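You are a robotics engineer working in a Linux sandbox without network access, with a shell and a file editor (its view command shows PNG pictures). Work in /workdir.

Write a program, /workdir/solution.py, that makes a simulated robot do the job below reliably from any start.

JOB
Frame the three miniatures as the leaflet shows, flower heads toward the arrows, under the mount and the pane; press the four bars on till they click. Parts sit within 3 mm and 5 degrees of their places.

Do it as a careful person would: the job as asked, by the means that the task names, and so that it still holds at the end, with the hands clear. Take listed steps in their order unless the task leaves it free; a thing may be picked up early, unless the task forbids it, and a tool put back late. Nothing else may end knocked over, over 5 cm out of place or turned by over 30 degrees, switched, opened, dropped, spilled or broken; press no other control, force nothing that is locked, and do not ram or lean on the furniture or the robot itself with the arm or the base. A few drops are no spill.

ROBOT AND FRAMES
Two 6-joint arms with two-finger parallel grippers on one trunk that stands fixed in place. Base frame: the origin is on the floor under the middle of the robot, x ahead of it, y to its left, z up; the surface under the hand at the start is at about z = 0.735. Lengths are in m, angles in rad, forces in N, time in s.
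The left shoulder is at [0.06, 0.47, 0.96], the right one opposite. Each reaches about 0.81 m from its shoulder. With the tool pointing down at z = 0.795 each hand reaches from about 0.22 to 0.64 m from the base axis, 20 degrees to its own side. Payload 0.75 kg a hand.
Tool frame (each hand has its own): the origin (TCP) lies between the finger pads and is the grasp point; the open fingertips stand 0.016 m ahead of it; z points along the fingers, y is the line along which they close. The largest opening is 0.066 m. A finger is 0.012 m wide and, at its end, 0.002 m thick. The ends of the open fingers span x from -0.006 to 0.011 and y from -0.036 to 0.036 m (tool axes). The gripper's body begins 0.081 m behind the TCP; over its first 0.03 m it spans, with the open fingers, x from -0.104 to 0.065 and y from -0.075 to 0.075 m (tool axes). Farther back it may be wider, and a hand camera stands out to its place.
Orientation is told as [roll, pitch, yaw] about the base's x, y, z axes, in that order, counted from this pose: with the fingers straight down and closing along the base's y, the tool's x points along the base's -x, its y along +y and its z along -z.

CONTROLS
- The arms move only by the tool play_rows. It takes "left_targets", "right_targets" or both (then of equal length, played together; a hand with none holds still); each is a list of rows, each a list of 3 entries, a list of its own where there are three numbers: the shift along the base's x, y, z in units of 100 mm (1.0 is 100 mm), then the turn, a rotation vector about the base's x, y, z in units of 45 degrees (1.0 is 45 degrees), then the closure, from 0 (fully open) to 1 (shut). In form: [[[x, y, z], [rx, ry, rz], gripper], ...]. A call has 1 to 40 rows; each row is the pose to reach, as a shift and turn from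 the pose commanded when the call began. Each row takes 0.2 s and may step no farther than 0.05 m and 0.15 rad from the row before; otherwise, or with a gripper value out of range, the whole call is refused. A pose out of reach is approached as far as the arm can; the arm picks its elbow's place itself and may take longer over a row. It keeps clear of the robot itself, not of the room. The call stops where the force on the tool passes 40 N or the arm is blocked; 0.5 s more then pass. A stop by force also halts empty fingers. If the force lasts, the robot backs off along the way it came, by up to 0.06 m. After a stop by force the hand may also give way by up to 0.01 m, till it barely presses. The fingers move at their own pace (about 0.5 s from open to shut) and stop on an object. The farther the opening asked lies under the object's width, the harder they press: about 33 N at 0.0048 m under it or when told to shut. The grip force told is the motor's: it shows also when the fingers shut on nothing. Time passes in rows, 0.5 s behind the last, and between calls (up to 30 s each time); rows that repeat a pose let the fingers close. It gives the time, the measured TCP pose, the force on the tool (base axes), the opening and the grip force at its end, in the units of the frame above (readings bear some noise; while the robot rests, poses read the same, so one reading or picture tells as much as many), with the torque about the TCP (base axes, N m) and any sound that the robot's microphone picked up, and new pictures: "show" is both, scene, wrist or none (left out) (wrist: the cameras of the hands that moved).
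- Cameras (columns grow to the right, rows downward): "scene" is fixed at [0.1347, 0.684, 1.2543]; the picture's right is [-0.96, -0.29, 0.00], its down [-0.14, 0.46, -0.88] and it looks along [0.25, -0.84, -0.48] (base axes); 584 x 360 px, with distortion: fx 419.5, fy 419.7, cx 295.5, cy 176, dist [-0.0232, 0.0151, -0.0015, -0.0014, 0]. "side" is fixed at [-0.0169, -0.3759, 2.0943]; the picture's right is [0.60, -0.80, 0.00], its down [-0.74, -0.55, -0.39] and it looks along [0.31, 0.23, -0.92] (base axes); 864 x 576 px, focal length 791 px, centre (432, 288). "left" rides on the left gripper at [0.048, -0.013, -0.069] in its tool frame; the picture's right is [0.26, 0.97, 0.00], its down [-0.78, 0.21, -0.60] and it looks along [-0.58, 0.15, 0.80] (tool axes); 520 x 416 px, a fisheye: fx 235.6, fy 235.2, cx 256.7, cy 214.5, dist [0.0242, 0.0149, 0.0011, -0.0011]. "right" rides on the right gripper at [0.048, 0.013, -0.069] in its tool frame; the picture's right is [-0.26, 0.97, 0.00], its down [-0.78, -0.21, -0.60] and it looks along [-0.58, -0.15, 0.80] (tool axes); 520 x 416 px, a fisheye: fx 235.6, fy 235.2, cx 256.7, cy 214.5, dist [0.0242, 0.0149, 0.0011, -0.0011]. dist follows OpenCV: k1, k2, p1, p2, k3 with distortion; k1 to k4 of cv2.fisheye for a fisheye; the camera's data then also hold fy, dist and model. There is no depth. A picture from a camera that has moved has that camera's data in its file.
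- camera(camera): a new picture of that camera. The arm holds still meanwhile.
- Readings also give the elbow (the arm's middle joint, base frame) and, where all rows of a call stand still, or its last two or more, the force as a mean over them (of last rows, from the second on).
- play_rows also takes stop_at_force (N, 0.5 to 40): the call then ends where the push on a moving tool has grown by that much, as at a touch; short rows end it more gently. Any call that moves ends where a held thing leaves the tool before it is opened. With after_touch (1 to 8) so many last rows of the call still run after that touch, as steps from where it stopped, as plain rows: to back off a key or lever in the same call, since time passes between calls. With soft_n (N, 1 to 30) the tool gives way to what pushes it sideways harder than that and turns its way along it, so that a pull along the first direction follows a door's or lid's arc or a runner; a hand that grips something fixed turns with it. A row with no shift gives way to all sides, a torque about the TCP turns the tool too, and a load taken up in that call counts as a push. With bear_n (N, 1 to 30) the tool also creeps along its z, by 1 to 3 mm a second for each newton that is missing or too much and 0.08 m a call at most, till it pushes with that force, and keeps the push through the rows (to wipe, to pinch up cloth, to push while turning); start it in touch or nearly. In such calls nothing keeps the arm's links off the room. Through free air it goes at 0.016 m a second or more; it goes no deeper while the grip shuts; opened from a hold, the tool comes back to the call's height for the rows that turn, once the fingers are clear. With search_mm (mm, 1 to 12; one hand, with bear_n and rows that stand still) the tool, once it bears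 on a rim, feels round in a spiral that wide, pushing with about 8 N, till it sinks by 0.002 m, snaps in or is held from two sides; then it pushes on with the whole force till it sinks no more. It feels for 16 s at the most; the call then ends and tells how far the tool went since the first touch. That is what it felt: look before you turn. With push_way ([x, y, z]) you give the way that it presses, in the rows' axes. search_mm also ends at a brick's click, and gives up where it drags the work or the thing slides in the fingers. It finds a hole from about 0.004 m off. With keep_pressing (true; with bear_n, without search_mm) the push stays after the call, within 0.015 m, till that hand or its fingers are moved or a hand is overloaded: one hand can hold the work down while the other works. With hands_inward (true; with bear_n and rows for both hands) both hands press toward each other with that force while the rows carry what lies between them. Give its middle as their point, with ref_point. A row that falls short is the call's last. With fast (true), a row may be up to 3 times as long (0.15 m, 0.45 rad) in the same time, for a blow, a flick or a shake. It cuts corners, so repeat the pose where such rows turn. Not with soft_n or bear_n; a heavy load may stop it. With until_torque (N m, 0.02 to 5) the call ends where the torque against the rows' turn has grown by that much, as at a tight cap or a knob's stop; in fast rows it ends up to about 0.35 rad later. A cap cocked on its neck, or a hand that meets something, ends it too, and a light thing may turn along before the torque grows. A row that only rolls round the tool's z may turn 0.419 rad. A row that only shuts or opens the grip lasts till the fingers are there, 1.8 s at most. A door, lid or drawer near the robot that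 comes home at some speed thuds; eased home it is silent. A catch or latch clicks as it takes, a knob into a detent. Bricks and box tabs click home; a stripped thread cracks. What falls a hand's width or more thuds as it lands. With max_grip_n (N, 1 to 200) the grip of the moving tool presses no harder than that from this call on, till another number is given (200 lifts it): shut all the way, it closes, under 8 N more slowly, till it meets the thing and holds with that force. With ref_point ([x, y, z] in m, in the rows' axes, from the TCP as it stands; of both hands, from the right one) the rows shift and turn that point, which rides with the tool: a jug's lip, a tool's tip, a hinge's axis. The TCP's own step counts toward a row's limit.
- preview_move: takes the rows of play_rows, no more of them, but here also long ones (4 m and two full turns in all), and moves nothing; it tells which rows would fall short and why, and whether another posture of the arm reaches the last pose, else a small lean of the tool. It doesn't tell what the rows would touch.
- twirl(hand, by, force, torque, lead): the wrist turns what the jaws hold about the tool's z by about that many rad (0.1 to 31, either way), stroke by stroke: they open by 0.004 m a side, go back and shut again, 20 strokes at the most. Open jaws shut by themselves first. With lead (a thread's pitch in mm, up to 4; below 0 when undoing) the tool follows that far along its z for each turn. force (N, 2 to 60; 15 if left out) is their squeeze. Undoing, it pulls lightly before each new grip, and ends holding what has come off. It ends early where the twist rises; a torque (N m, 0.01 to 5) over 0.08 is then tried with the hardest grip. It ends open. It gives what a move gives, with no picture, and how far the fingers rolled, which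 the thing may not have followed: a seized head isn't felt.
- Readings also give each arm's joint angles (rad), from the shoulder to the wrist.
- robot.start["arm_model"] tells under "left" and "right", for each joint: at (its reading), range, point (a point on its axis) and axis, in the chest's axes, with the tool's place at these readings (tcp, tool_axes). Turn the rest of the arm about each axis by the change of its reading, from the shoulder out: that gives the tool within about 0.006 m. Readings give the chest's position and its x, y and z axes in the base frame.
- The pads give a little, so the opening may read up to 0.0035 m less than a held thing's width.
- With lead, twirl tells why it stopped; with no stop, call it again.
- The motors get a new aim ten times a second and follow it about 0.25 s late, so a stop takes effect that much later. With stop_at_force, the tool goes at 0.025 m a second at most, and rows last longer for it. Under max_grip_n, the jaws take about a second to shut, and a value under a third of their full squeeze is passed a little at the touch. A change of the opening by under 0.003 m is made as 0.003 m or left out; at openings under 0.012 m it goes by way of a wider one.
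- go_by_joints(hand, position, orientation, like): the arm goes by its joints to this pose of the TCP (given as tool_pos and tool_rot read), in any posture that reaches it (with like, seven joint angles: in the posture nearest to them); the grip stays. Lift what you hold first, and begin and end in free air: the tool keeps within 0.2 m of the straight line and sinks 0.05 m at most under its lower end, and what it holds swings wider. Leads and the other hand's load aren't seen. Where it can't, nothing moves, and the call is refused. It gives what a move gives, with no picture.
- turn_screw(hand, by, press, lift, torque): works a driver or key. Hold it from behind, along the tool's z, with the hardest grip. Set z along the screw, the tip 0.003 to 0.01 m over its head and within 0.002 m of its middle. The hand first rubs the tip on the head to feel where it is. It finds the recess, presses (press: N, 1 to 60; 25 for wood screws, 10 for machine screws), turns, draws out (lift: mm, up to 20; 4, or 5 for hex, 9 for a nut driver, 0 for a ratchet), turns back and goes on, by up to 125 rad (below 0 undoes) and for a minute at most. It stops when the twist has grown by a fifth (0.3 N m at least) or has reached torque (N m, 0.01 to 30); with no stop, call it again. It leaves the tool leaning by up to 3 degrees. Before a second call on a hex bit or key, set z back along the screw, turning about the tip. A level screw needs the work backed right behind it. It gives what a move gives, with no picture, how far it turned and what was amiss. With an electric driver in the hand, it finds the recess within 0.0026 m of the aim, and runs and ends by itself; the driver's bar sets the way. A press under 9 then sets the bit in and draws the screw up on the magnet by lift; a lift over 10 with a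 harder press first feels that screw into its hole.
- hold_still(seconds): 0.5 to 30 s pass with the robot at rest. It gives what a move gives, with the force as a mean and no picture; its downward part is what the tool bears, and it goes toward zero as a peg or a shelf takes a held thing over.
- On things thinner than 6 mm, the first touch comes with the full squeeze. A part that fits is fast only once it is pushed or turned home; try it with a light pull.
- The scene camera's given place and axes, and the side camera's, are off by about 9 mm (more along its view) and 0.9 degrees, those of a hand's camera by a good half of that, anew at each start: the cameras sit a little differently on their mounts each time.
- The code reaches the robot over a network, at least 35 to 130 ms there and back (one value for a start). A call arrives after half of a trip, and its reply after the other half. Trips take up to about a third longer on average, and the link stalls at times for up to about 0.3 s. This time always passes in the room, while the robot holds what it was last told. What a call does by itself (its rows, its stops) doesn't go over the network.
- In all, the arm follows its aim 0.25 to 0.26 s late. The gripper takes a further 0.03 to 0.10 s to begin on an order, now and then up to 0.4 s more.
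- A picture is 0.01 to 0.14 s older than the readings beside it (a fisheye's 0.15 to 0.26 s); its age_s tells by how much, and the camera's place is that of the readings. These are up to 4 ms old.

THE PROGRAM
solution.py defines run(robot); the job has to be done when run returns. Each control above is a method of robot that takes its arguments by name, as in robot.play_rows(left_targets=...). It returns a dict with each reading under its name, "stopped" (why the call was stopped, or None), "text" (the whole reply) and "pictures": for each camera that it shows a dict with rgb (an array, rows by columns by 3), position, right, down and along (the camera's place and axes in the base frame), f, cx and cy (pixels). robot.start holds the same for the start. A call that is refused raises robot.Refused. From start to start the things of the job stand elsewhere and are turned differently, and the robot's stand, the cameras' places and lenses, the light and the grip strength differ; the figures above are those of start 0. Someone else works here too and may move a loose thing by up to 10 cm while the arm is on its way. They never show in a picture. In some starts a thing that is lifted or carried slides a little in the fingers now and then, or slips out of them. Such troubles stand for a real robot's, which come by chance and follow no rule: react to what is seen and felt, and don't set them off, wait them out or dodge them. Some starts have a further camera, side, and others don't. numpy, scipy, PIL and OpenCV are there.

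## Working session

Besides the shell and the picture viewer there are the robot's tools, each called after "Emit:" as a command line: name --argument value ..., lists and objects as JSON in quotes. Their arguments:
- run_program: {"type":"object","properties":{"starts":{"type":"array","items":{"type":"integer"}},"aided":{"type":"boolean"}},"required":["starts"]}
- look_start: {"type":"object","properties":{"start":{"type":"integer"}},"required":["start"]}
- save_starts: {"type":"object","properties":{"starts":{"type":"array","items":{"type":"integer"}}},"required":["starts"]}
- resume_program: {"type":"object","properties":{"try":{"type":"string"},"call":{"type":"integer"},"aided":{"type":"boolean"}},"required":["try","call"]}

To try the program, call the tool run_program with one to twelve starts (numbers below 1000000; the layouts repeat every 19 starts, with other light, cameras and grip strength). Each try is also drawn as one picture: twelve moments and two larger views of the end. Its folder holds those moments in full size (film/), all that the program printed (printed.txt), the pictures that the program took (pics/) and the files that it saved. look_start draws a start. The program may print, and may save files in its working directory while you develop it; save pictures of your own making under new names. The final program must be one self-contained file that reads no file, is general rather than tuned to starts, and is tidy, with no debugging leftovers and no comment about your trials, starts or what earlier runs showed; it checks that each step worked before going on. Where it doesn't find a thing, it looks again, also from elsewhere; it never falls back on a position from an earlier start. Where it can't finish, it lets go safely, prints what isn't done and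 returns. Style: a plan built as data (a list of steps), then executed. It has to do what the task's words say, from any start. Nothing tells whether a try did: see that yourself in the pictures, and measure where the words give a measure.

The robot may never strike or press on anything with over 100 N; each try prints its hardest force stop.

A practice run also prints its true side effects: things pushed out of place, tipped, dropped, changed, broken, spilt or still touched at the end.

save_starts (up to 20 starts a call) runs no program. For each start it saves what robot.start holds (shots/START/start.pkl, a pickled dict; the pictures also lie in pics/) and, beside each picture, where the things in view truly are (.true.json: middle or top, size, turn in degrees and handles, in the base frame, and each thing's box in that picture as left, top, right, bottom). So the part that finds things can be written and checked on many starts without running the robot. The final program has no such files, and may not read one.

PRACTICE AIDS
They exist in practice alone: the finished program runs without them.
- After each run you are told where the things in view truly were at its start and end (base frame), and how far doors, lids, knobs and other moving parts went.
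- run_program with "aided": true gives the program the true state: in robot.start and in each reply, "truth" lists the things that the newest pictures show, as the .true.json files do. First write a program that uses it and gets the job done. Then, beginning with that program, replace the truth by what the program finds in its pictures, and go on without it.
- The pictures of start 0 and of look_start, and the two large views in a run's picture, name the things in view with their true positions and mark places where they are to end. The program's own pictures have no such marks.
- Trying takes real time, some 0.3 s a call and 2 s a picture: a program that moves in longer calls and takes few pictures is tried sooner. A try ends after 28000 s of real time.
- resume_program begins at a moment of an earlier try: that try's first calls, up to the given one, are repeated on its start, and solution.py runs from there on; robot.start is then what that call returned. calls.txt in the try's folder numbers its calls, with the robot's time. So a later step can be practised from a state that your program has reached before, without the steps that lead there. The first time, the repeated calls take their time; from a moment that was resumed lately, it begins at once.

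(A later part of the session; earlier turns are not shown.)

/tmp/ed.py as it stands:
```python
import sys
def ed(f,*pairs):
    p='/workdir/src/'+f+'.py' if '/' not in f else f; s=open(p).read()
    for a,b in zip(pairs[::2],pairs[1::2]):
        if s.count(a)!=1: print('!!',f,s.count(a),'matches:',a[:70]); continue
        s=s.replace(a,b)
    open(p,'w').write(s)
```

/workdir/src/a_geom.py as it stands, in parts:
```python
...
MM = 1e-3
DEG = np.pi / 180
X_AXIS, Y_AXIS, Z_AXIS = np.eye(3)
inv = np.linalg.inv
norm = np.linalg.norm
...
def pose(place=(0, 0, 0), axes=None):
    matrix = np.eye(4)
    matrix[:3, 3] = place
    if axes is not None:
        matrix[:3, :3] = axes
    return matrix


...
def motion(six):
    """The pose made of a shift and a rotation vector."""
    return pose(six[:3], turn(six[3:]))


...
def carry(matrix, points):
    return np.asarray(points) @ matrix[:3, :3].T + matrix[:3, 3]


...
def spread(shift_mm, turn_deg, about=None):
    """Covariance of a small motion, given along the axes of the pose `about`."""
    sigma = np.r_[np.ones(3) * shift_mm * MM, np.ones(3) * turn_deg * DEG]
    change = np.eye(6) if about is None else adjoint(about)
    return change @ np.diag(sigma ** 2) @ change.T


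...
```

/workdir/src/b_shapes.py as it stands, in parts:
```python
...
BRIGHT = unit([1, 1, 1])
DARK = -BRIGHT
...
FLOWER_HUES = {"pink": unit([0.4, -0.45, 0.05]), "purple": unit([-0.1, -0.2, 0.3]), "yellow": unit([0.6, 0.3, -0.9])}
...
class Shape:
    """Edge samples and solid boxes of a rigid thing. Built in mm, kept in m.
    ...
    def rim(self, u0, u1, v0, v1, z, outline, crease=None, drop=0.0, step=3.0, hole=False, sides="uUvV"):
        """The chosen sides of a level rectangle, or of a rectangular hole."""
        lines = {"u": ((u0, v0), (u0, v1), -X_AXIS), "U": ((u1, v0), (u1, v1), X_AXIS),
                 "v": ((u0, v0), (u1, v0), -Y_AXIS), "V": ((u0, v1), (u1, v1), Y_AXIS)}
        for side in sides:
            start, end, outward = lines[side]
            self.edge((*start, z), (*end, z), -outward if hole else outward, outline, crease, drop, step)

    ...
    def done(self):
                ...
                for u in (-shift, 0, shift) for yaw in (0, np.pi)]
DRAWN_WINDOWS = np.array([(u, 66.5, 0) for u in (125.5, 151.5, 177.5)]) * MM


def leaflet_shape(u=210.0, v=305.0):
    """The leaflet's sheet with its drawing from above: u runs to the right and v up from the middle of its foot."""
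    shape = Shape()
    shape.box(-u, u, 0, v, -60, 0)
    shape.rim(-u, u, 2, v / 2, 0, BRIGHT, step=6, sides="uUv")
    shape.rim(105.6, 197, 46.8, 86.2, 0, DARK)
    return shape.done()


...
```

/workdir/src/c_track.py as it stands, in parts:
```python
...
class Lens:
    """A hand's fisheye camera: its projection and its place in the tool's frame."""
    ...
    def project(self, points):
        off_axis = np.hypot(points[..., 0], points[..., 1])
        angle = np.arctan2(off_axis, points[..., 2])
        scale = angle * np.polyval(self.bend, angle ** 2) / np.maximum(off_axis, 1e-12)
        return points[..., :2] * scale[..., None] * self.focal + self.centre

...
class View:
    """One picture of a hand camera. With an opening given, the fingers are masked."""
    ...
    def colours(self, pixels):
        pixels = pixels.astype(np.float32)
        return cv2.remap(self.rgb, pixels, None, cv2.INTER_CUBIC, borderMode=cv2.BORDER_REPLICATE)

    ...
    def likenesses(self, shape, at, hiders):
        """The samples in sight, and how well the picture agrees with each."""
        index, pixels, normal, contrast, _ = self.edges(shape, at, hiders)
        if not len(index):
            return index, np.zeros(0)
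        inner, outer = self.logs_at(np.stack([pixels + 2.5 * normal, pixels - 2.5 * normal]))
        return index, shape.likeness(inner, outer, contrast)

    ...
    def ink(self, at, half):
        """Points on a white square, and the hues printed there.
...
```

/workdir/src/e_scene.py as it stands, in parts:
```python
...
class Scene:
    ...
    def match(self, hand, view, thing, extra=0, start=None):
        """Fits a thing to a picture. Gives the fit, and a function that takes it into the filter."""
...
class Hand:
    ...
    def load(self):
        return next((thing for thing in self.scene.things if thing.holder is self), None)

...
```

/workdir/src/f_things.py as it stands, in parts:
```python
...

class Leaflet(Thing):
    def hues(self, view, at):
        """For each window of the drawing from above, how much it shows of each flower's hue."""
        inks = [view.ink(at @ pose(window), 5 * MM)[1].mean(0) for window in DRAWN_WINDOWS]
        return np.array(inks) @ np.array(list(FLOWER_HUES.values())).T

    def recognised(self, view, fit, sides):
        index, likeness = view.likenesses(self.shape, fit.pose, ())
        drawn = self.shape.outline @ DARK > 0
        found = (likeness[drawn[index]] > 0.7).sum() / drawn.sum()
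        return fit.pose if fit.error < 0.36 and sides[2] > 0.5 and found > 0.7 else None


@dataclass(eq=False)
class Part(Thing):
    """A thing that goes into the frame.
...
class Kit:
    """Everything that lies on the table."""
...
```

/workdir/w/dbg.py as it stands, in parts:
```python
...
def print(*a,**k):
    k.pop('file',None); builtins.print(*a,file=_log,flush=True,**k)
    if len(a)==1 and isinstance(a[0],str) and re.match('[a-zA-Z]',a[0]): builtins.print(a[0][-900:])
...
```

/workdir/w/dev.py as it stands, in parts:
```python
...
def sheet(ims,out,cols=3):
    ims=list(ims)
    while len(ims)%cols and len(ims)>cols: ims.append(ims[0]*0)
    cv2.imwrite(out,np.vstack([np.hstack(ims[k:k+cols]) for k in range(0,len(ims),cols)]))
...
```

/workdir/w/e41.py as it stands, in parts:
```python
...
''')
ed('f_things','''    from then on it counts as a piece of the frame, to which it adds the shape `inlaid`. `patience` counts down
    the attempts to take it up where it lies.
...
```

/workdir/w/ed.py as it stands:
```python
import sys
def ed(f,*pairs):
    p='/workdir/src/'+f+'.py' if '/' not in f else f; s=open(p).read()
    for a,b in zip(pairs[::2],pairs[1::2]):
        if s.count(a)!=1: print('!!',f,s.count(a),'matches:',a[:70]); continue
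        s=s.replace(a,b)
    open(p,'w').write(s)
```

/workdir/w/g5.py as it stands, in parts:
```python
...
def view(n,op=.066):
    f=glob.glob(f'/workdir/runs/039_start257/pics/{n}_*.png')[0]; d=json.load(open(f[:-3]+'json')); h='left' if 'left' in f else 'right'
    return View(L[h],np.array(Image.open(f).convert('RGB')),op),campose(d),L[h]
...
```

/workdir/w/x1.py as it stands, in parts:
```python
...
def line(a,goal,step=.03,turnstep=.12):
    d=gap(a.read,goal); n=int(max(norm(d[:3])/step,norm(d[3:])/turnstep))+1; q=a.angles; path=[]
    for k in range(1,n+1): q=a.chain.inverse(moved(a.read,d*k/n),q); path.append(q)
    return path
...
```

View /tmp/m.png

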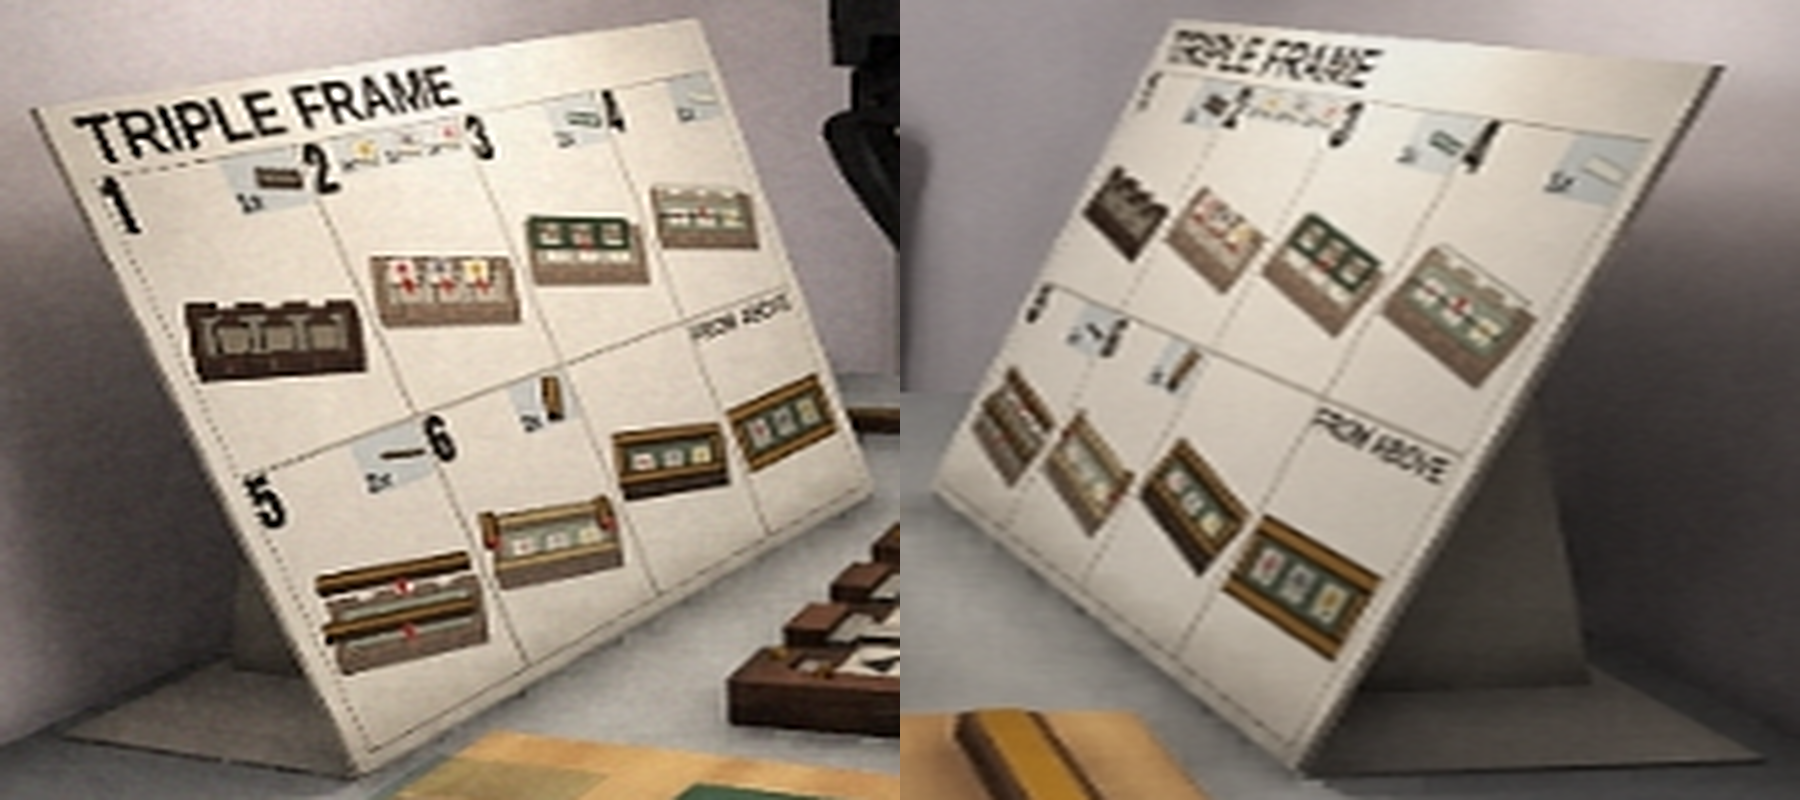

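View /tmp/m2.png

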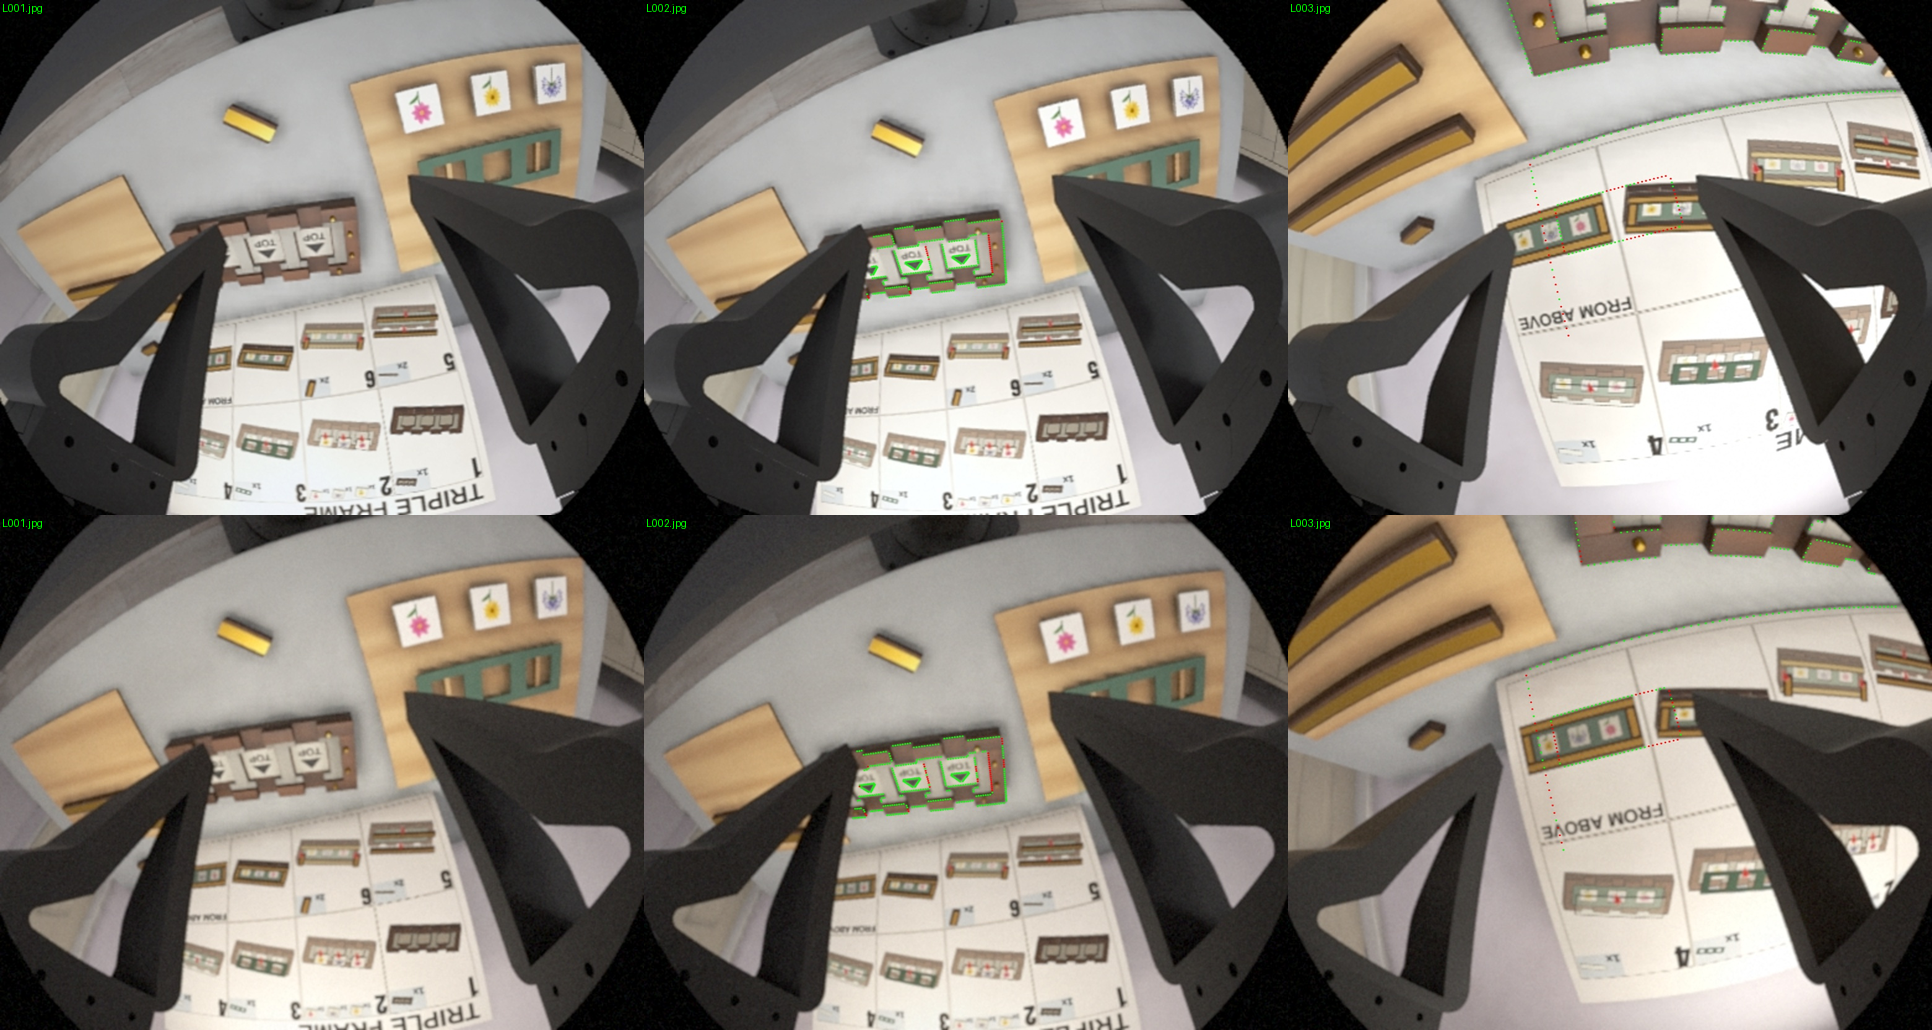

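```bash
cd /workdir; ls runs/046_start278 runs/039_start256; head -c 1500 runs/046_start278/printed.txt; echo; head -5 runs/046_start278/calls.txt; grep -l "truly" -r runs/04[46]_* 2>/dev/null | head
```

```text
runs/039_start256:
calls.txt
film.png
printed.txt
solution.py

runs/046_start278:
calls.txt
film.png
printed.txt
solution.py
lay the purple miniature in: the purple miniature slipped out of the left hand
Done.

1 5.2 s play_rows
2 7.3 s play_rows
3 7.3 s camera
4 8.4 s hold_still
5 8.6 s camera
runs/044_start266/solution.py
runs/044_start267/solution.py
runs/044_start268/solution.py
runs/044_start269/solution.py
runs/044_start270/solution.py
runs/044_start271/solution.py
runs/044_start272/solution.py
runs/044_start273/solution.py
runs/044_start274/solution.py
runs/044_start275/solution.py
```

```bash
cd /workdir; cat > w/lf.py <<'E'
exec(open('/workdir/w/dev.py').read())
import re,os
def views(minrun=25):
    for f in sorted(glob.glob('/workdir/runs/*/log.txt')):
        r=f.split('/')[-2]
        if int(r[:3])<minrun: continue
        L=open(f).read().split('\n'); n=0
        for l in L:
            if m:=re.match(r' L(\d+)',l): n=int(m[1])
            if l.startswith('   hues'):
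                p=f'/workdir/runs/{r}/L{n:03d}.pkl'
                try: d=pickle.load(open(p,'rb'))
                except Exception: continue
                if 'lens' not in d or 'leaflet' not in d['things']: continue
                rgb=cv2.imdecode(d['rgb'],1); lens=Lens(d['lens']|dict(rgb=rgb),d['tool']); lens.mount=d['mount']
                yield r,n,View(lens,rgb,d['opening']),inv(d['camera'])@d['things']['leaflet'][0],l.strip()
def rect(v,at,u0=-10,u1=230,v0=-5,v1=160,s=4):
    U,V=np.meshgrid(np.arange(u0,u1,1/s),np.arange(v1,v0,-1/s)); P=np.stack([U,V,0*U],-1)*MM
    return v.colours(v.project(carry(at,P))).clip(0,255).astype(np.uint8)[...,::-1].copy()
E
cat > w/h4.py <<'E'
exec(open('/workdir/w/lf.py').read())
A=list(views()); print(len(A),sorted({a[0][:3] for a in A}))
good=[a for a in A if a[0].startswith('049') and '321' not in a[0]]
m=np.mean([rect(v,at) for r,n,v,at,l in good],0).astype(np.uint8)
m=cv2.resize(m,None,fx=2,fy=2,interpolation=cv2.INTER_CUBIC)
for u in range(0,230,10): cv2.line(m,((u+10)*8,0),((u+10)*8,20),(0,0,255)); cv2.putText(m,str(u),((u+10)*8-10,35),0,.45,(0,0,255))
for w in range(0,160,10): cv2.line(m,(0,(160-w)*8),(20,(160-w)*8),(0,0,255)); cv2.putText(m,str(w),(22,(160-w)*8+4),0,.45,(0,0,255))
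cv2.imwrite('/tmp/m.png',m)
g=np.mean([rect(v,at,100,215,40,95,10) for r,n,v,at,l in good],0).mean(2)
def peaks(p,o,sg):
    d=np.gradient(gaussian_filter1d(p,3)); return [(round(o+sg*k/10,1),int(np.sign(d[k]*sg))) for k in range(1,len(d)-1) if abs(d[k])>max(abs(d[k-1]),abs(d[k+1]),1.0)]
print(peaks(g[230:340].mean(0),100,1)); print(peaks(g[:,[*range(200,215),*range(300,310),*range(455,470),*range(560,570)]].mean(1),95,-1))
E
export OMP_NUM_THREADS=1 OPENBLAS_NUM_THREADS=1; python3 w/h4.py
```

```text
82 ['025', '026', '029', '030', '031', '032', '035', '036', '037', '038', '041', '048', '049']
[(102.0, 1), (105.7, -1), (107.9, 1), (112.4, -1), (114.6, 1), (119.6, 1), (124.2, -1), (130.2, 1), (134.5, -1), (143.7, 1), (146.1, -1), (150.6, -1), (152.7, 1), (156.6, 1), (158.6, -1), (168.1, 1), (173.0, -1), (179.1, 1), (183.0, -1), (187.9, -1), (190.1, 1), (194.4, -1), (196.7, 1), (200.1, -1), (202.1, 1), (210.4, -1)]
[(85.8, 1), (83.7, -1), (79.0, 1), (76.8, -1), (73.8, -1), (59.1, 1), (56.0, 1), (53.7, -1), (49.2, 1), (47.0, -1)]
```

View /tmp/m.png

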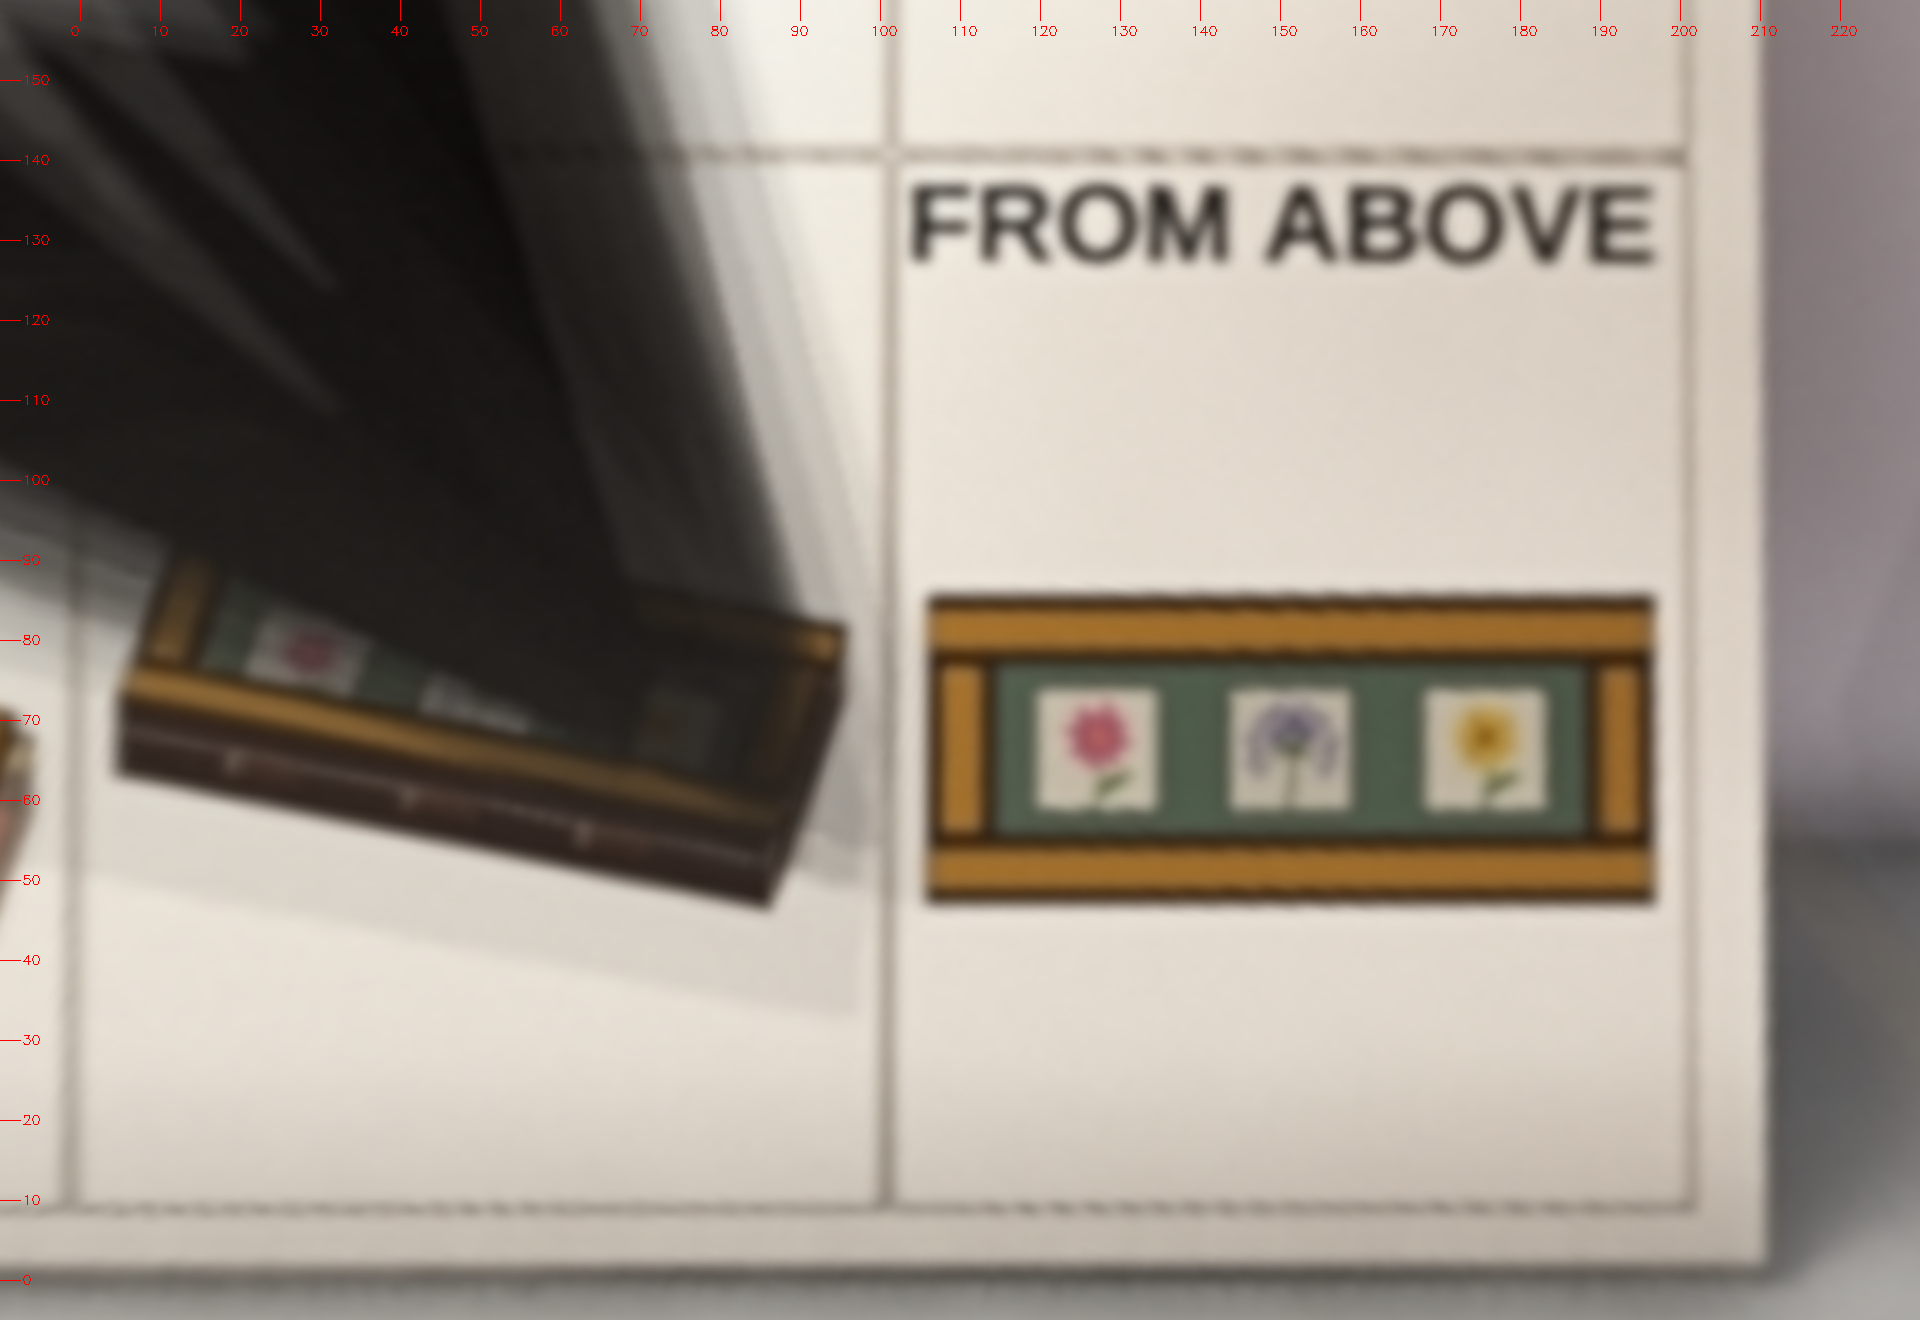

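```bash
cd /workdir/w; python3 - <<'E'
from ed import ed
ed('b_shapes','''DRAWN_WINDOWS = np.array([(u, 66.5, 0) for u in (125.5, 151.5, 177.5)]) * MM
''','''DRAWN_FRAME = (105.7, 196.8, 46.9, 86.0)
DRAWN_WINDOWS = np.array([(u, 66.5, 0) for u in (127, 151.2, 175.5)]) * MM
''','''    shape.rim(105.6, 197, 46.8, 86.2, 0, DARK)
    return shape.done()
''','''    shape.rim(*DRAWN_FRAME, 0, DARK)
    return shape.done()


def drawing_shape(half=7.4):
    """The leaflet's drawing from above with its three windows, in its place on the sheet."""
    shape = Shape()
    shape.rim(*DRAWN_FRAME, 0, DARK)
    for u, v, _ in DRAWN_WINDOWS / MM:
        shape.rim(u - half, u + half, v - half, v + half, 0, BRIGHT, step=2)
    return shape.done()
''')
ed('f_things','''class Leaflet(Thing):
    def hues(self, view, at):
        """For each window of the drawing from above, how much it shows of each flower's hue."""
        inks = [view.ink(at @ pose(window), 5 * MM)[1].mean(0) for window in DRAWN_WINDOWS]
        return np.array(inks) @ np.array(list(FLOWER_HUES.values())).T
''','''class Leaflet(Thing):
    drawing = drawing_shape()

    def by_drawing(self, view, at):
        """Its pose in a close picture, from the drawing, which is sought along the sheet. None unless all of it fits."""
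        starts = [at @ pose(u * X_AXIS) for u in np.arange(-120, 121, 8) * MM]
        fit = max((view.fit(self.drawing, start, spread(4, 0.5)) for start in starts), key=lambda fit: fit.merit)
        index, likeness = view.likenesses(self.drawing, fit.pose, ())
        return fit.pose if fit.share > 0.85 and (likeness > 0.5).sum() > 0.75 * len(self.drawing.points) else None

    def hues(self, view, at):
        """For each window of the drawing from above, how much it shows of each flower's hue."""
        inks = [view.ink(at @ pose(window), 5 * MM)[1].mean(0) for window in DRAWN_WINDOWS]
        return np.array(inks) @ np.array(list(FLOWER_HUES.values())).T
''')
E
cd ..; cat > w/h5.py <<'E'
exec(open('/workdir/w/lf.py').read())
K=Kit(); L=K.leaflet; rng=np.random.default_rng(1)
for r,n,v,at,l in views():
    t=time.time()
    off=motion(np.r_[rng.uniform(-50,50),rng.normal(0,3,2),rng.normal(0,1,3)*DEG/MM]*MM)
    c=pose(DRAWN_WINDOWS[1]); at2=at@c@off@inv(c)
    starts=[at2@pose(u*X_AXIS) for u in np.arange(-120,121,8)*MM]
    fits=sorted((v.fit(L.drawing,s,spread(4,.5)) for s in starts),key=lambda f:-f.merit)
    def desc(f):
        i,k=v.likenesses(L.drawing,f.pose,()); return 'u%4.0f sh %.2f lk %.2f'%((inv(at@c)@f.pose@c)[0,3]*1e3,f.share,(k>.5).sum()/len(L.drawing.points))
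    f=fits[0]; other=[g for g in fits if norm((inv(f.pose@c)@g.pose@c)[:2,3])>.008]
    print(r,desc(f),'| next',desc(other[0]),'| max',max(g.share for g in other if g.found>30).round(2),(L.hues(v,f.pose)*100).round(1).ravel(),'%.1fs'%(time.time()-t),flush=True)
E
export OMP_NUM_THREADS=1 OPENBLAS_NUM_THREADS=1; python3 w/h5.py
```

```text
025_start104 u   0 sh 1.00 lk 1.00 | next u -24 sh 0.76 lk 0.60 | max 0.76 [  9.6  -0.3   4.1   0.7   3.4  -3.3   1.8 -17.2  18.6] 1.2s
025_start109 u  -0 sh 1.00 lk 1.00 | next u -24 sh 0.73 lk 0.67 | max 0.73 [  9.8  -0.6   4.5   0.5   2.9  -2.8   1.8 -18.   19.4] 1.2s
025_start110 u  -0 sh 1.00 lk 1.00 | next u -24 sh 0.77 lk 0.60 | max 0.77 [  9.   -0.5   4.    0.5   3.4  -3.4   2.2 -15.1  16.5] 1.3s
025_start80 u   0 sh 1.00 lk 1.00 | next u -24 sh 0.78 lk 0.65 | max 0.78 [  7.9  -0.5   3.6   0.6   2.9  -2.7   1.6 -13.5  14.7] 1.2s
025_start96 u  -0 sh 1.00 lk 1.00 | next u -24 sh 0.77 lk 0.66 | max 0.77 [  8.   -0.7   3.8   0.6   3.   -2.9   1.9 -14.1  15.4] 1.3s
025_start99 u  -0 sh 1.00 lk 0.94 | next u -24 sh 0.84 lk 0.60 | max 0.84 [  8.8  -0.2   3.6   0.5   3.1  -3.1   1.7 -15.2  16.4] 1.2s
026_start114 u  -0 sh 1.00 lk 1.00 | next u -24 sh 0.77 lk 0.63 | max 0.78 [  9.4  -0.4   4.    0.6   3.1  -3.    1.8 -15.9  17.2] 1.4s
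026_start116 u  52 sh 1.00 lk 0.97 | next u  28 sh 0.71 lk 0.73 | max 0.8 [ 10.5  -0.7   4.9   0.7   3.4  -3.2   2.2 -18.3  19.9] 1.4s
026_start117 u  -0 sh 1.00 lk 1.00 | next u  24 sh 0.70 lk 0.68 | max 0.7 [  8.9  -0.5   4.    0.7   2.9  -2.7   1.8 -15.4  16.7] 1.3s
026_start119 u  -0 sh 1.00 lk 1.00 | next u -24 sh 0.78 lk 0.62 | max 0.78 [  9.8  -0.5   4.3   0.6   2.4  -2.3   1.8 -16.6  18. ] 1.4s
026_start120 u  -0 sh 1.00 lk 0.94 | next u -25 sh 0.85 lk 0.64 | max 0.85 [  9.2  -0.6   4.2   0.7   3.2  -3.1   1.6 -15.4  16.6] 1.3s
026_start122 u  -0 sh 1.00 lk 1.00 | next u -24 sh 0.70 lk 0.66 | max 0.7 [  9.5  -0.5   4.1   0.4   3.2  -3.2   2.  -16.5  17.9] 1.4s
026_start124 u  -0 sh 1.00 lk 1.00 | next u -24 sh 0.69 lk 0.66 | max 0.7 [  9.   -0.3   3.9   0.5   3.4  -3.3   1.7 -14.7  16. ] 1.4s
026_start125 u  -0 sh 1.00 lk 1.00 | next u -24 sh 0.78 lk 0.65 | max 0.79 [  8.6  -0.6   3.9   0.9   2.8  -2.6   1.3 -16.9  18.1] 1.2s
026_start126 u  27 sh 1.00 lk 1.00 | next u   3 sh 0.72 lk 0.74 | max 0.77 [  9.9  -0.4   4.2   0.5   2.9  -2.8   1.9 -17.1  18.5] 1.3s
026_start127 u   0 sh 1.00 lk 1.00 | next u  24 sh 0.65 lk 0.66 | max 0.65 [  9.4  -0.6   4.2   0.3   3.3  -3.3   2.2 -15.2  16.6] 1.4s
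026_start130 u  -0 sh 1.00 lk 1.00 | next u -24 sh 0.70 lk 0.66 | max 0.7 [  9.   -0.4   3.9   0.7   3.3  -3.2   1.7 -15.2  16.4] 1.3s
026_start131 u  -0 sh 1.00 lk 1.00 | next u  11 sh 0.72 lk 0.61 | max 0.75 [ 10.1  -0.5   4.5   0.6   3.4  -3.4   1.6 -17.8  19.1] 1.3s
029_start124 u  -0 sh 1.00 lk 1.00 | next u -25 sh 0.76 lk 0.67 | max 0.76 [  9.5  -0.3   3.9   0.6   3.1  -3.    1.6 -15.8  17. ] 1.3s
030_start124 u  -0 sh 1.00 lk 1.00 | next u -25 sh 0.70 lk 0.66 | max 0.7 [  9.1  -0.4   3.9   0.7   3.4  -3.3   1.5 -15.   16.2] 1.3s
031_start124 u  -0 sh 1.00 lk 1.00 | next u -24 sh 0.70 lk 0.67 | max 0.7 [  9.2  -0.4   4.    0.6   3.2  -3.1   1.6 -15.2  16.4] 1.3s
032_start124 u  -0 sh 1.00 lk 1.00 | next u -24 sh 0.70 lk 0.69 | max 0.7 [  9.4  -0.2   3.9   0.7   3.1  -3.    1.8 -15.2  16.5] 1.4s
035_start215 u  -1 sh 1.00 lk 0.98 | next u -25 sh 0.75 lk 0.68 | max 0.75 [  8.6  -0.4   3.8   0.6   3.1  -3.    1.3 -13.7  14.8] 1.3s
036_start215 u  -0 sh 1.00 lk 0.88 | next u -25 sh 0.82 lk 0.56 | max 0.82 [  8.2  -0.6   3.8   0.7   2.8  -2.7   1.3 -16.   17.1] 1.3s
037_start218 u   0 sh 1.00 lk 1.00 | next u  12 sh 0.73 lk 0.62 | max 0.76 [  9.7  -0.7   4.5   0.6   2.9  -2.8   1.7 -17.6  19. ] 1.3s
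037_start222 u  -0 sh 1.00 lk 1.00 | next u -24 sh 0.73 lk 0.70 | max 0.73 [ 10.1  -0.3   4.2   0.6   2.9  -2.8   1.9 -17.6  19.1] 1.3s
037_start223 u   0 sh 1.00 lk 1.00 | next u -24 sh 0.75 lk 0.60 | max 0.75 [  9.8  -0.3   4.1   0.5   3.4  -3.4   1.8 -17.1  18.5] 1.3s
037_start224 u   0 sh 1.00 lk 1.00 | next u  12 sh 0.73 lk 0.60 | max 0.76 [ 10.4  -0.1   4.1   0.6   3.8  -3.7   2.  -18.2  19.7] 1.3s
037_start225 u  -0 sh 1.00 lk 1.00 | next u -24 sh 0.72 lk 0.63 | max 0.72 [  9.4  -1.1   4.8   1.    2.9  -2.7   1.6 -17.3  18.6] 1.2s
037_start226 u  -0 sh 1.00 lk 1.00 | next u -24 sh 0.74 lk 0.67 | max 0.74 [  9.6  -0.4   4.2   0.4   3.5  -3.5   1.8 -17.2  18.6] 1.3s
037_start227 u   0 sh 1.00 lk 1.00 | next u -24 sh 0.73 lk 0.62 | max 0.73 [  8.8  -0.4   3.8   0.7   2.9  -2.8   1.8 -16.1  17.5] 1.4s
037_start228 u  -0 sh 1.00 lk 1.00 | next u -24 sh 0.80 lk 0.62 | max 0.81 [ 10.3  -0.8   4.8   0.8   2.6  -2.4   1.7 -18.8  20.2] 1.2s
037_start229 u   0 sh 1.00 lk 1.00 | next u -24 sh 0.82 lk 0.64 | max 0.82 [  9.5  -0.6   4.3   0.5   2.9  -2.8   1.6 -18.2  19.6] 1.3s
037_start230 u  -0 sh 1.00 lk 1.00 | next u -24 sh 0.75 lk 0.67 | max 0.75 [ 10.4  -0.7   4.8   0.5   3.5  -3.4   1.8 -18.2  19.7] 1.4s
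037_start231 u  -0 sh 1.00 lk 1.00 | next u -24 sh 0.76 lk 0.65 | max 0.76 [ 10.1  -0.4   4.3   0.7   3.4  -3.3   1.6 -17.9  19.2] 1.3s
037_start232 u  -0 sh 1.00 lk 1.00 | next u  24 sh 0.66 lk 0.66 | max 0.69 [  9.8  -0.3   4.1   0.4   3.2  -3.1   1.7 -17.   18.3] 1.3s
038_start233 u  -1 sh 1.00 lk 0.93 | next u -25 sh 0.77 lk 0.62 | max 0.77 [  9.2  -0.7   4.3   0.6   2.8  -2.7   1.8 -16.6  18. ] 1.2s
038_start234 u  -0 sh 1.00 lk 1.00 | next u -24 sh 0.79 lk 0.64 | max 0.8 [  9.3  -0.6   4.3   0.5   2.8  -2.7   1.8 -15.8  17.2] 1.2s
038_start236 u  -0 sh 1.00 lk 1.00 | next u -24 sh 0.71 lk 0.65 | max 0.71 [  9.7  -0.8   4.6   0.6   3.   -2.9   1.8 -17.1  18.5] 1.4s
038_start237 u  -0 sh 1.00 lk 1.00 | next u -24 sh 0.76 lk 0.67 | max 0.77 [  9.9  -0.6   4.5   0.5   2.7  -2.6   1.9 -17.1  18.5] 1.3s
038_start238 u  -0 sh 1.00 lk 1.00 | next u -24 sh 0.72 lk 0.73 | max 0.72 [  9.9  -0.2   4.1   0.6   3.1  -2.9   2.  -16.4  17.8] 1.4s
038_start239 u  -0 sh 1.00 lk 1.00 | next u -24 sh 0.79 lk 0.64 | max 0.79 [  9.3  -0.6   4.3   0.9   2.9  -2.7   1.4 -16.6  17.9] 1.3s
038_start243 u  -0 sh 1.00 lk 1.00 | next u -24 sh 0.79 lk 0.63 | max 0.79 [  9.9  -0.5   4.3   0.5   3.4  -3.3   1.9 -16.9  18.3] 1.4s
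038_start246 u  -0 sh 1.00 lk 1.00 | next u -24 sh 0.71 lk 0.68 | max 0.71 [  9.6   0.2   3.6   0.2   3.1  -3.1   1.5 -16.4  17.6] 1.3s
038_start249 u   0 sh 1.00 lk 1.00 | next u -24 sh 0.75 lk 0.62 | max 0.75 [  9.8  -0.4   4.2   0.5   3.2  -3.1   1.6 -15.9  17.1] 1.4s
038_start253 u  -0 sh 1.00 lk 0.93 | next u -24 sh 0.77 lk 0.62 | max 0.78 [  7.7  -0.2   3.2   0.4   2.9  -2.9   1.6 -13.8  15. ] 1.3s
041_start300 u   0 sh 1.00 lk 1.00 | next u -24 sh 0.76 lk 0.63 | max 0.76 [  9.6  -0.5   4.2   0.9   3.2  -3.    1.9 -17.2  18.7] 1.3s
041_start301 u  -0 sh 1.00 lk 1.00 | next u -24 sh 0.73 lk 0.64 | max 0.73 [  9.5  -0.7   4.4   0.6   2.8  -2.7   1.5 -16.9  18.2] 1.2s
041_start302 u  26 sh 1.00 lk 1.00 | next u   2 sh 0.69 lk 0.74 | max 0.69 [  9.   -0.6   4.1   0.5   2.9  -2.9   2.2 -13.8  15.2] 1.3s
041_start303 u   0 sh 1.00 lk 1.00 | next u -24 sh 0.73 lk 0.65 | max 0.73 [  8.6  -0.7   4.    0.7   2.9  -2.8   1.8 -14.   15.2] 1.3s
041_start304 u  -0 sh 1.00 lk 1.00 | next u -24 sh 0.78 lk 0.63 | max 0.78 [ 10.1  -0.2   4.1   0.5   3.1  -3.    1.6 -17.3  18.6] 1.3s
041_start305 u  -0 sh 1.00 lk 1.00 | next u -24 sh 0.74 lk 0.64 | max 0.74 [  8.7  -0.3   3.7   0.5   2.8  -2.8   1.6 -14.6  15.8] 1.3s
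041_start306 u  -0 sh 1.00 lk 1.00 | next u -24 sh 0.69 lk 0.71 | max 0.69 [  8.6  -0.4   3.8   0.7   2.4  -2.2   1.6 -14.5  15.7] 1.4s
041_start307 u  -0 sh 1.00 lk 1.00 | next u -24 sh 0.71 lk 0.66 | max 0.71 [  9.4  -0.4   4.1   0.5   3.1  -3.    1.8 -16.   17.3] 1.3s
041_start308 u  28 sh 1.00 lk 1.00 | next u   4 sh 0.68 lk 0.75 | max 0.68 [  9.1  -0.4   4.    0.6   3.1  -3.    1.8 -15.4  16.7] 1.3s
041_start309 u  51 sh 1.00 lk 0.98 | next u  75 sh 0.79 lk 0.64 | max 0.79 [  9.3  -0.7   4.4   0.7   2.4  -2.2   1.7 -16.   17.3] 1.3s
041_start310 u  -0 sh 1.00 lk 1.00 | next u -25 sh 0.81 lk 0.64 | max 0.81 [  9.6  -0.6   4.3   0.8   2.9  -2.7   1.6 -17.3  18.7] 1.1s
041_start311 u  -0 sh 1.00 lk 1.00 | next u -24 sh 0.74 lk 0.62 | max 0.74 [  9.8  -0.7   4.5   0.7   3.1  -2.9   1.8 -16.1  17.5] 1.3s
048_start280 u   0 sh 1.00 lk 1.00 | next u -24 sh 0.70 lk 0.69 | max 0.71 [  9.   -0.3   3.8   0.7   3.3  -3.2   1.8 -14.4  15.7] 1.3s
048_start281 u  -0 sh 1.00 lk 0.97 | next u -24 sh 0.81 lk 0.62 | max 0.81 [ 10.   -0.5   4.4   0.6   2.8  -2.7   1.8 -17.3  18.7] 1.4s
048_start286 u   0 sh 1.00 lk 1.00 | next u -24 sh 0.73 lk 0.67 | max 0.73 [  9.9  -0.2   4.    0.4   3.7  -3.7   2.1 -16.6  18.1] 1.3s
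048_start312 u  -0 sh 1.00 lk 1.00 | next u -25 sh 0.75 lk 0.67 | max 0.75 [  8.   -0.3   3.4   0.5   3.   -3.    1.6 -13.5  14.7] 1.4s
048_start313 u   0 sh 1.00 lk 1.00 | next u -24 sh 0.77 lk 0.62 | max 0.77 [ 10.1  -0.2   4.2   0.8   3.2  -3.    2.  -17.8  19.3] 1.3s
048_start314 u  -0 sh 1.00 lk 1.00 | next u -24 sh 0.70 lk 0.67 | max 0.7 [  9.   -0.3   3.8   0.4   3.2  -3.2   1.7 -15.   16.2] 1.3s
048_start315 u   0 sh 1.00 lk 1.00 | next u -24 sh 0.77 lk 0.62 | max 0.78 [ 10.   -0.3   4.2   0.6   2.9  -2.8   1.9 -16.7  18.1] 1.2s
048_start316 u  51 sh 1.00 lk 0.83 | next u  27 sh 0.67 lk 0.71 | max 0.84 [  9.2  -0.5   4.1   1.1   3.   -2.7   1.7 -15.   16.2] 1.2s
048_start317 u  -0 sh 1.00 lk 1.00 | next u -24 sh 0.71 lk 0.68 | max 0.71 [  9.5  -0.6   4.3   0.9   3.2  -3.    1.8 -17.   18.3] 1.2s
048_start318 u   0 sh 1.00 lk 1.00 | next u -24 sh 0.73 lk 0.61 | max 0.73 [  9.7  -0.4   4.1   0.6   3.3  -3.2   2.  -16.2  17.6] 1.2s
048_start319 u  -0 sh 1.00 lk 0.92 | next u -25 sh 0.87 lk 0.58 | max 0.87 [  9.6  -1.    4.7   0.8   3.1  -2.9   2.  -16.5  18. ] 1.2s
048_start320 u  -0 sh 1.00 lk 1.00 | next u -24 sh 0.72 lk 0.67 | max 0.72 [ 10.3  -0.6   4.6   0.5   3.3  -3.3   1.8 -18.3  19.7] 1.2s
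049_start280 u   0 sh 1.00 lk 1.00 | next u -24 sh 0.71 lk 0.66 | max 0.71 [  8.8  -0.4   3.8   0.6   3.1  -3.    1.8 -14.8  16. ] 1.3s
049_start281 u   0 sh 1.00 lk 0.99 | next u -24 sh 0.81 lk 0.64 | max 0.81 [  9.8  -0.7   4.6   0.5   2.6  -2.5   1.7 -17.2  18.6] 1.3s
049_start321 u  52 sh 1.00 lk 0.84 | next u  28 sh 0.67 lk 0.73 | max 0.84 [  9.   -0.4   3.9   0.6   3.3  -3.2   1.6 -14.3  15.5] 1.2s
049_start322 u   0 sh 1.00 lk 1.00 | next u -24 sh 0.67 lk 0.72 | max 0.67 [  9.1  -0.7   4.2   0.5   3.2  -3.1   1.8 -15.4  16.7] 1.3s
049_start323 u  -0 sh 1.00 lk 1.00 | next u -24 sh 0.77 lk 0.64 | max 0.77 [  9.6  -0.4   4.1   0.6   3.2  -3.1   1.6 -17.1  18.4] 1.3s
049_start324 u  -0 sh 1.00 lk 1.00 | next u -24 sh 0.76 lk 0.66 | max 0.76 [  9.3  -0.6   4.2   0.8   3.2  -3.1   1.8 -16.1  17.4] 1.1s
049_start325 u   0 sh 1.00 lk 1.00 | next u -24 sh 0.73 lk 0.71 | max 0.73 [  8.5  -0.2   3.5   0.4   2.7  -2.6   1.7 -13.8  15. ] 1.3s
049_start326 u  -0 sh 1.00 lk 1.00 | next u -24 sh 0.70 lk 0.67 | max 0.71 [  9.3  -0.7   4.4   0.6   3.2  -3.1   1.6 -16.2  17.4] 1.2s
049_start327 u  -0 sh 1.00 lk 1.00 | next u -29 sh 0.78 lk 0.53 | max 0.78 [  8.9  -0.5   4.    0.6   2.8  -2.7   1.7 -15.4  16.6] 1.1s
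049_start328 u   0 sh 1.00 lk 1.00 | next u -24 sh 0.74 lk 0.63 | max 0.74 [  9.2  -0.5   4.1   0.4   2.8  -2.8   1.9 -15.8  17.2] 1.2s
049_start329 u  -0 sh 1.00 lk 0.92 | next u -25 sh 0.86 lk 0.60 | max 0.86 [  7.9  -0.4   3.4   0.6   2.6  -2.5   1.4 -14.9  16. ] 1.2s
049_start330 u  -0 sh 1.00 lk 1.00 | next u -24 sh 0.74 lk 0.71 | max 0.74 [  9.1  -0.8   4.4   0.5   2.3  -2.2   1.4 -15.9  17.1] 1.3s
```

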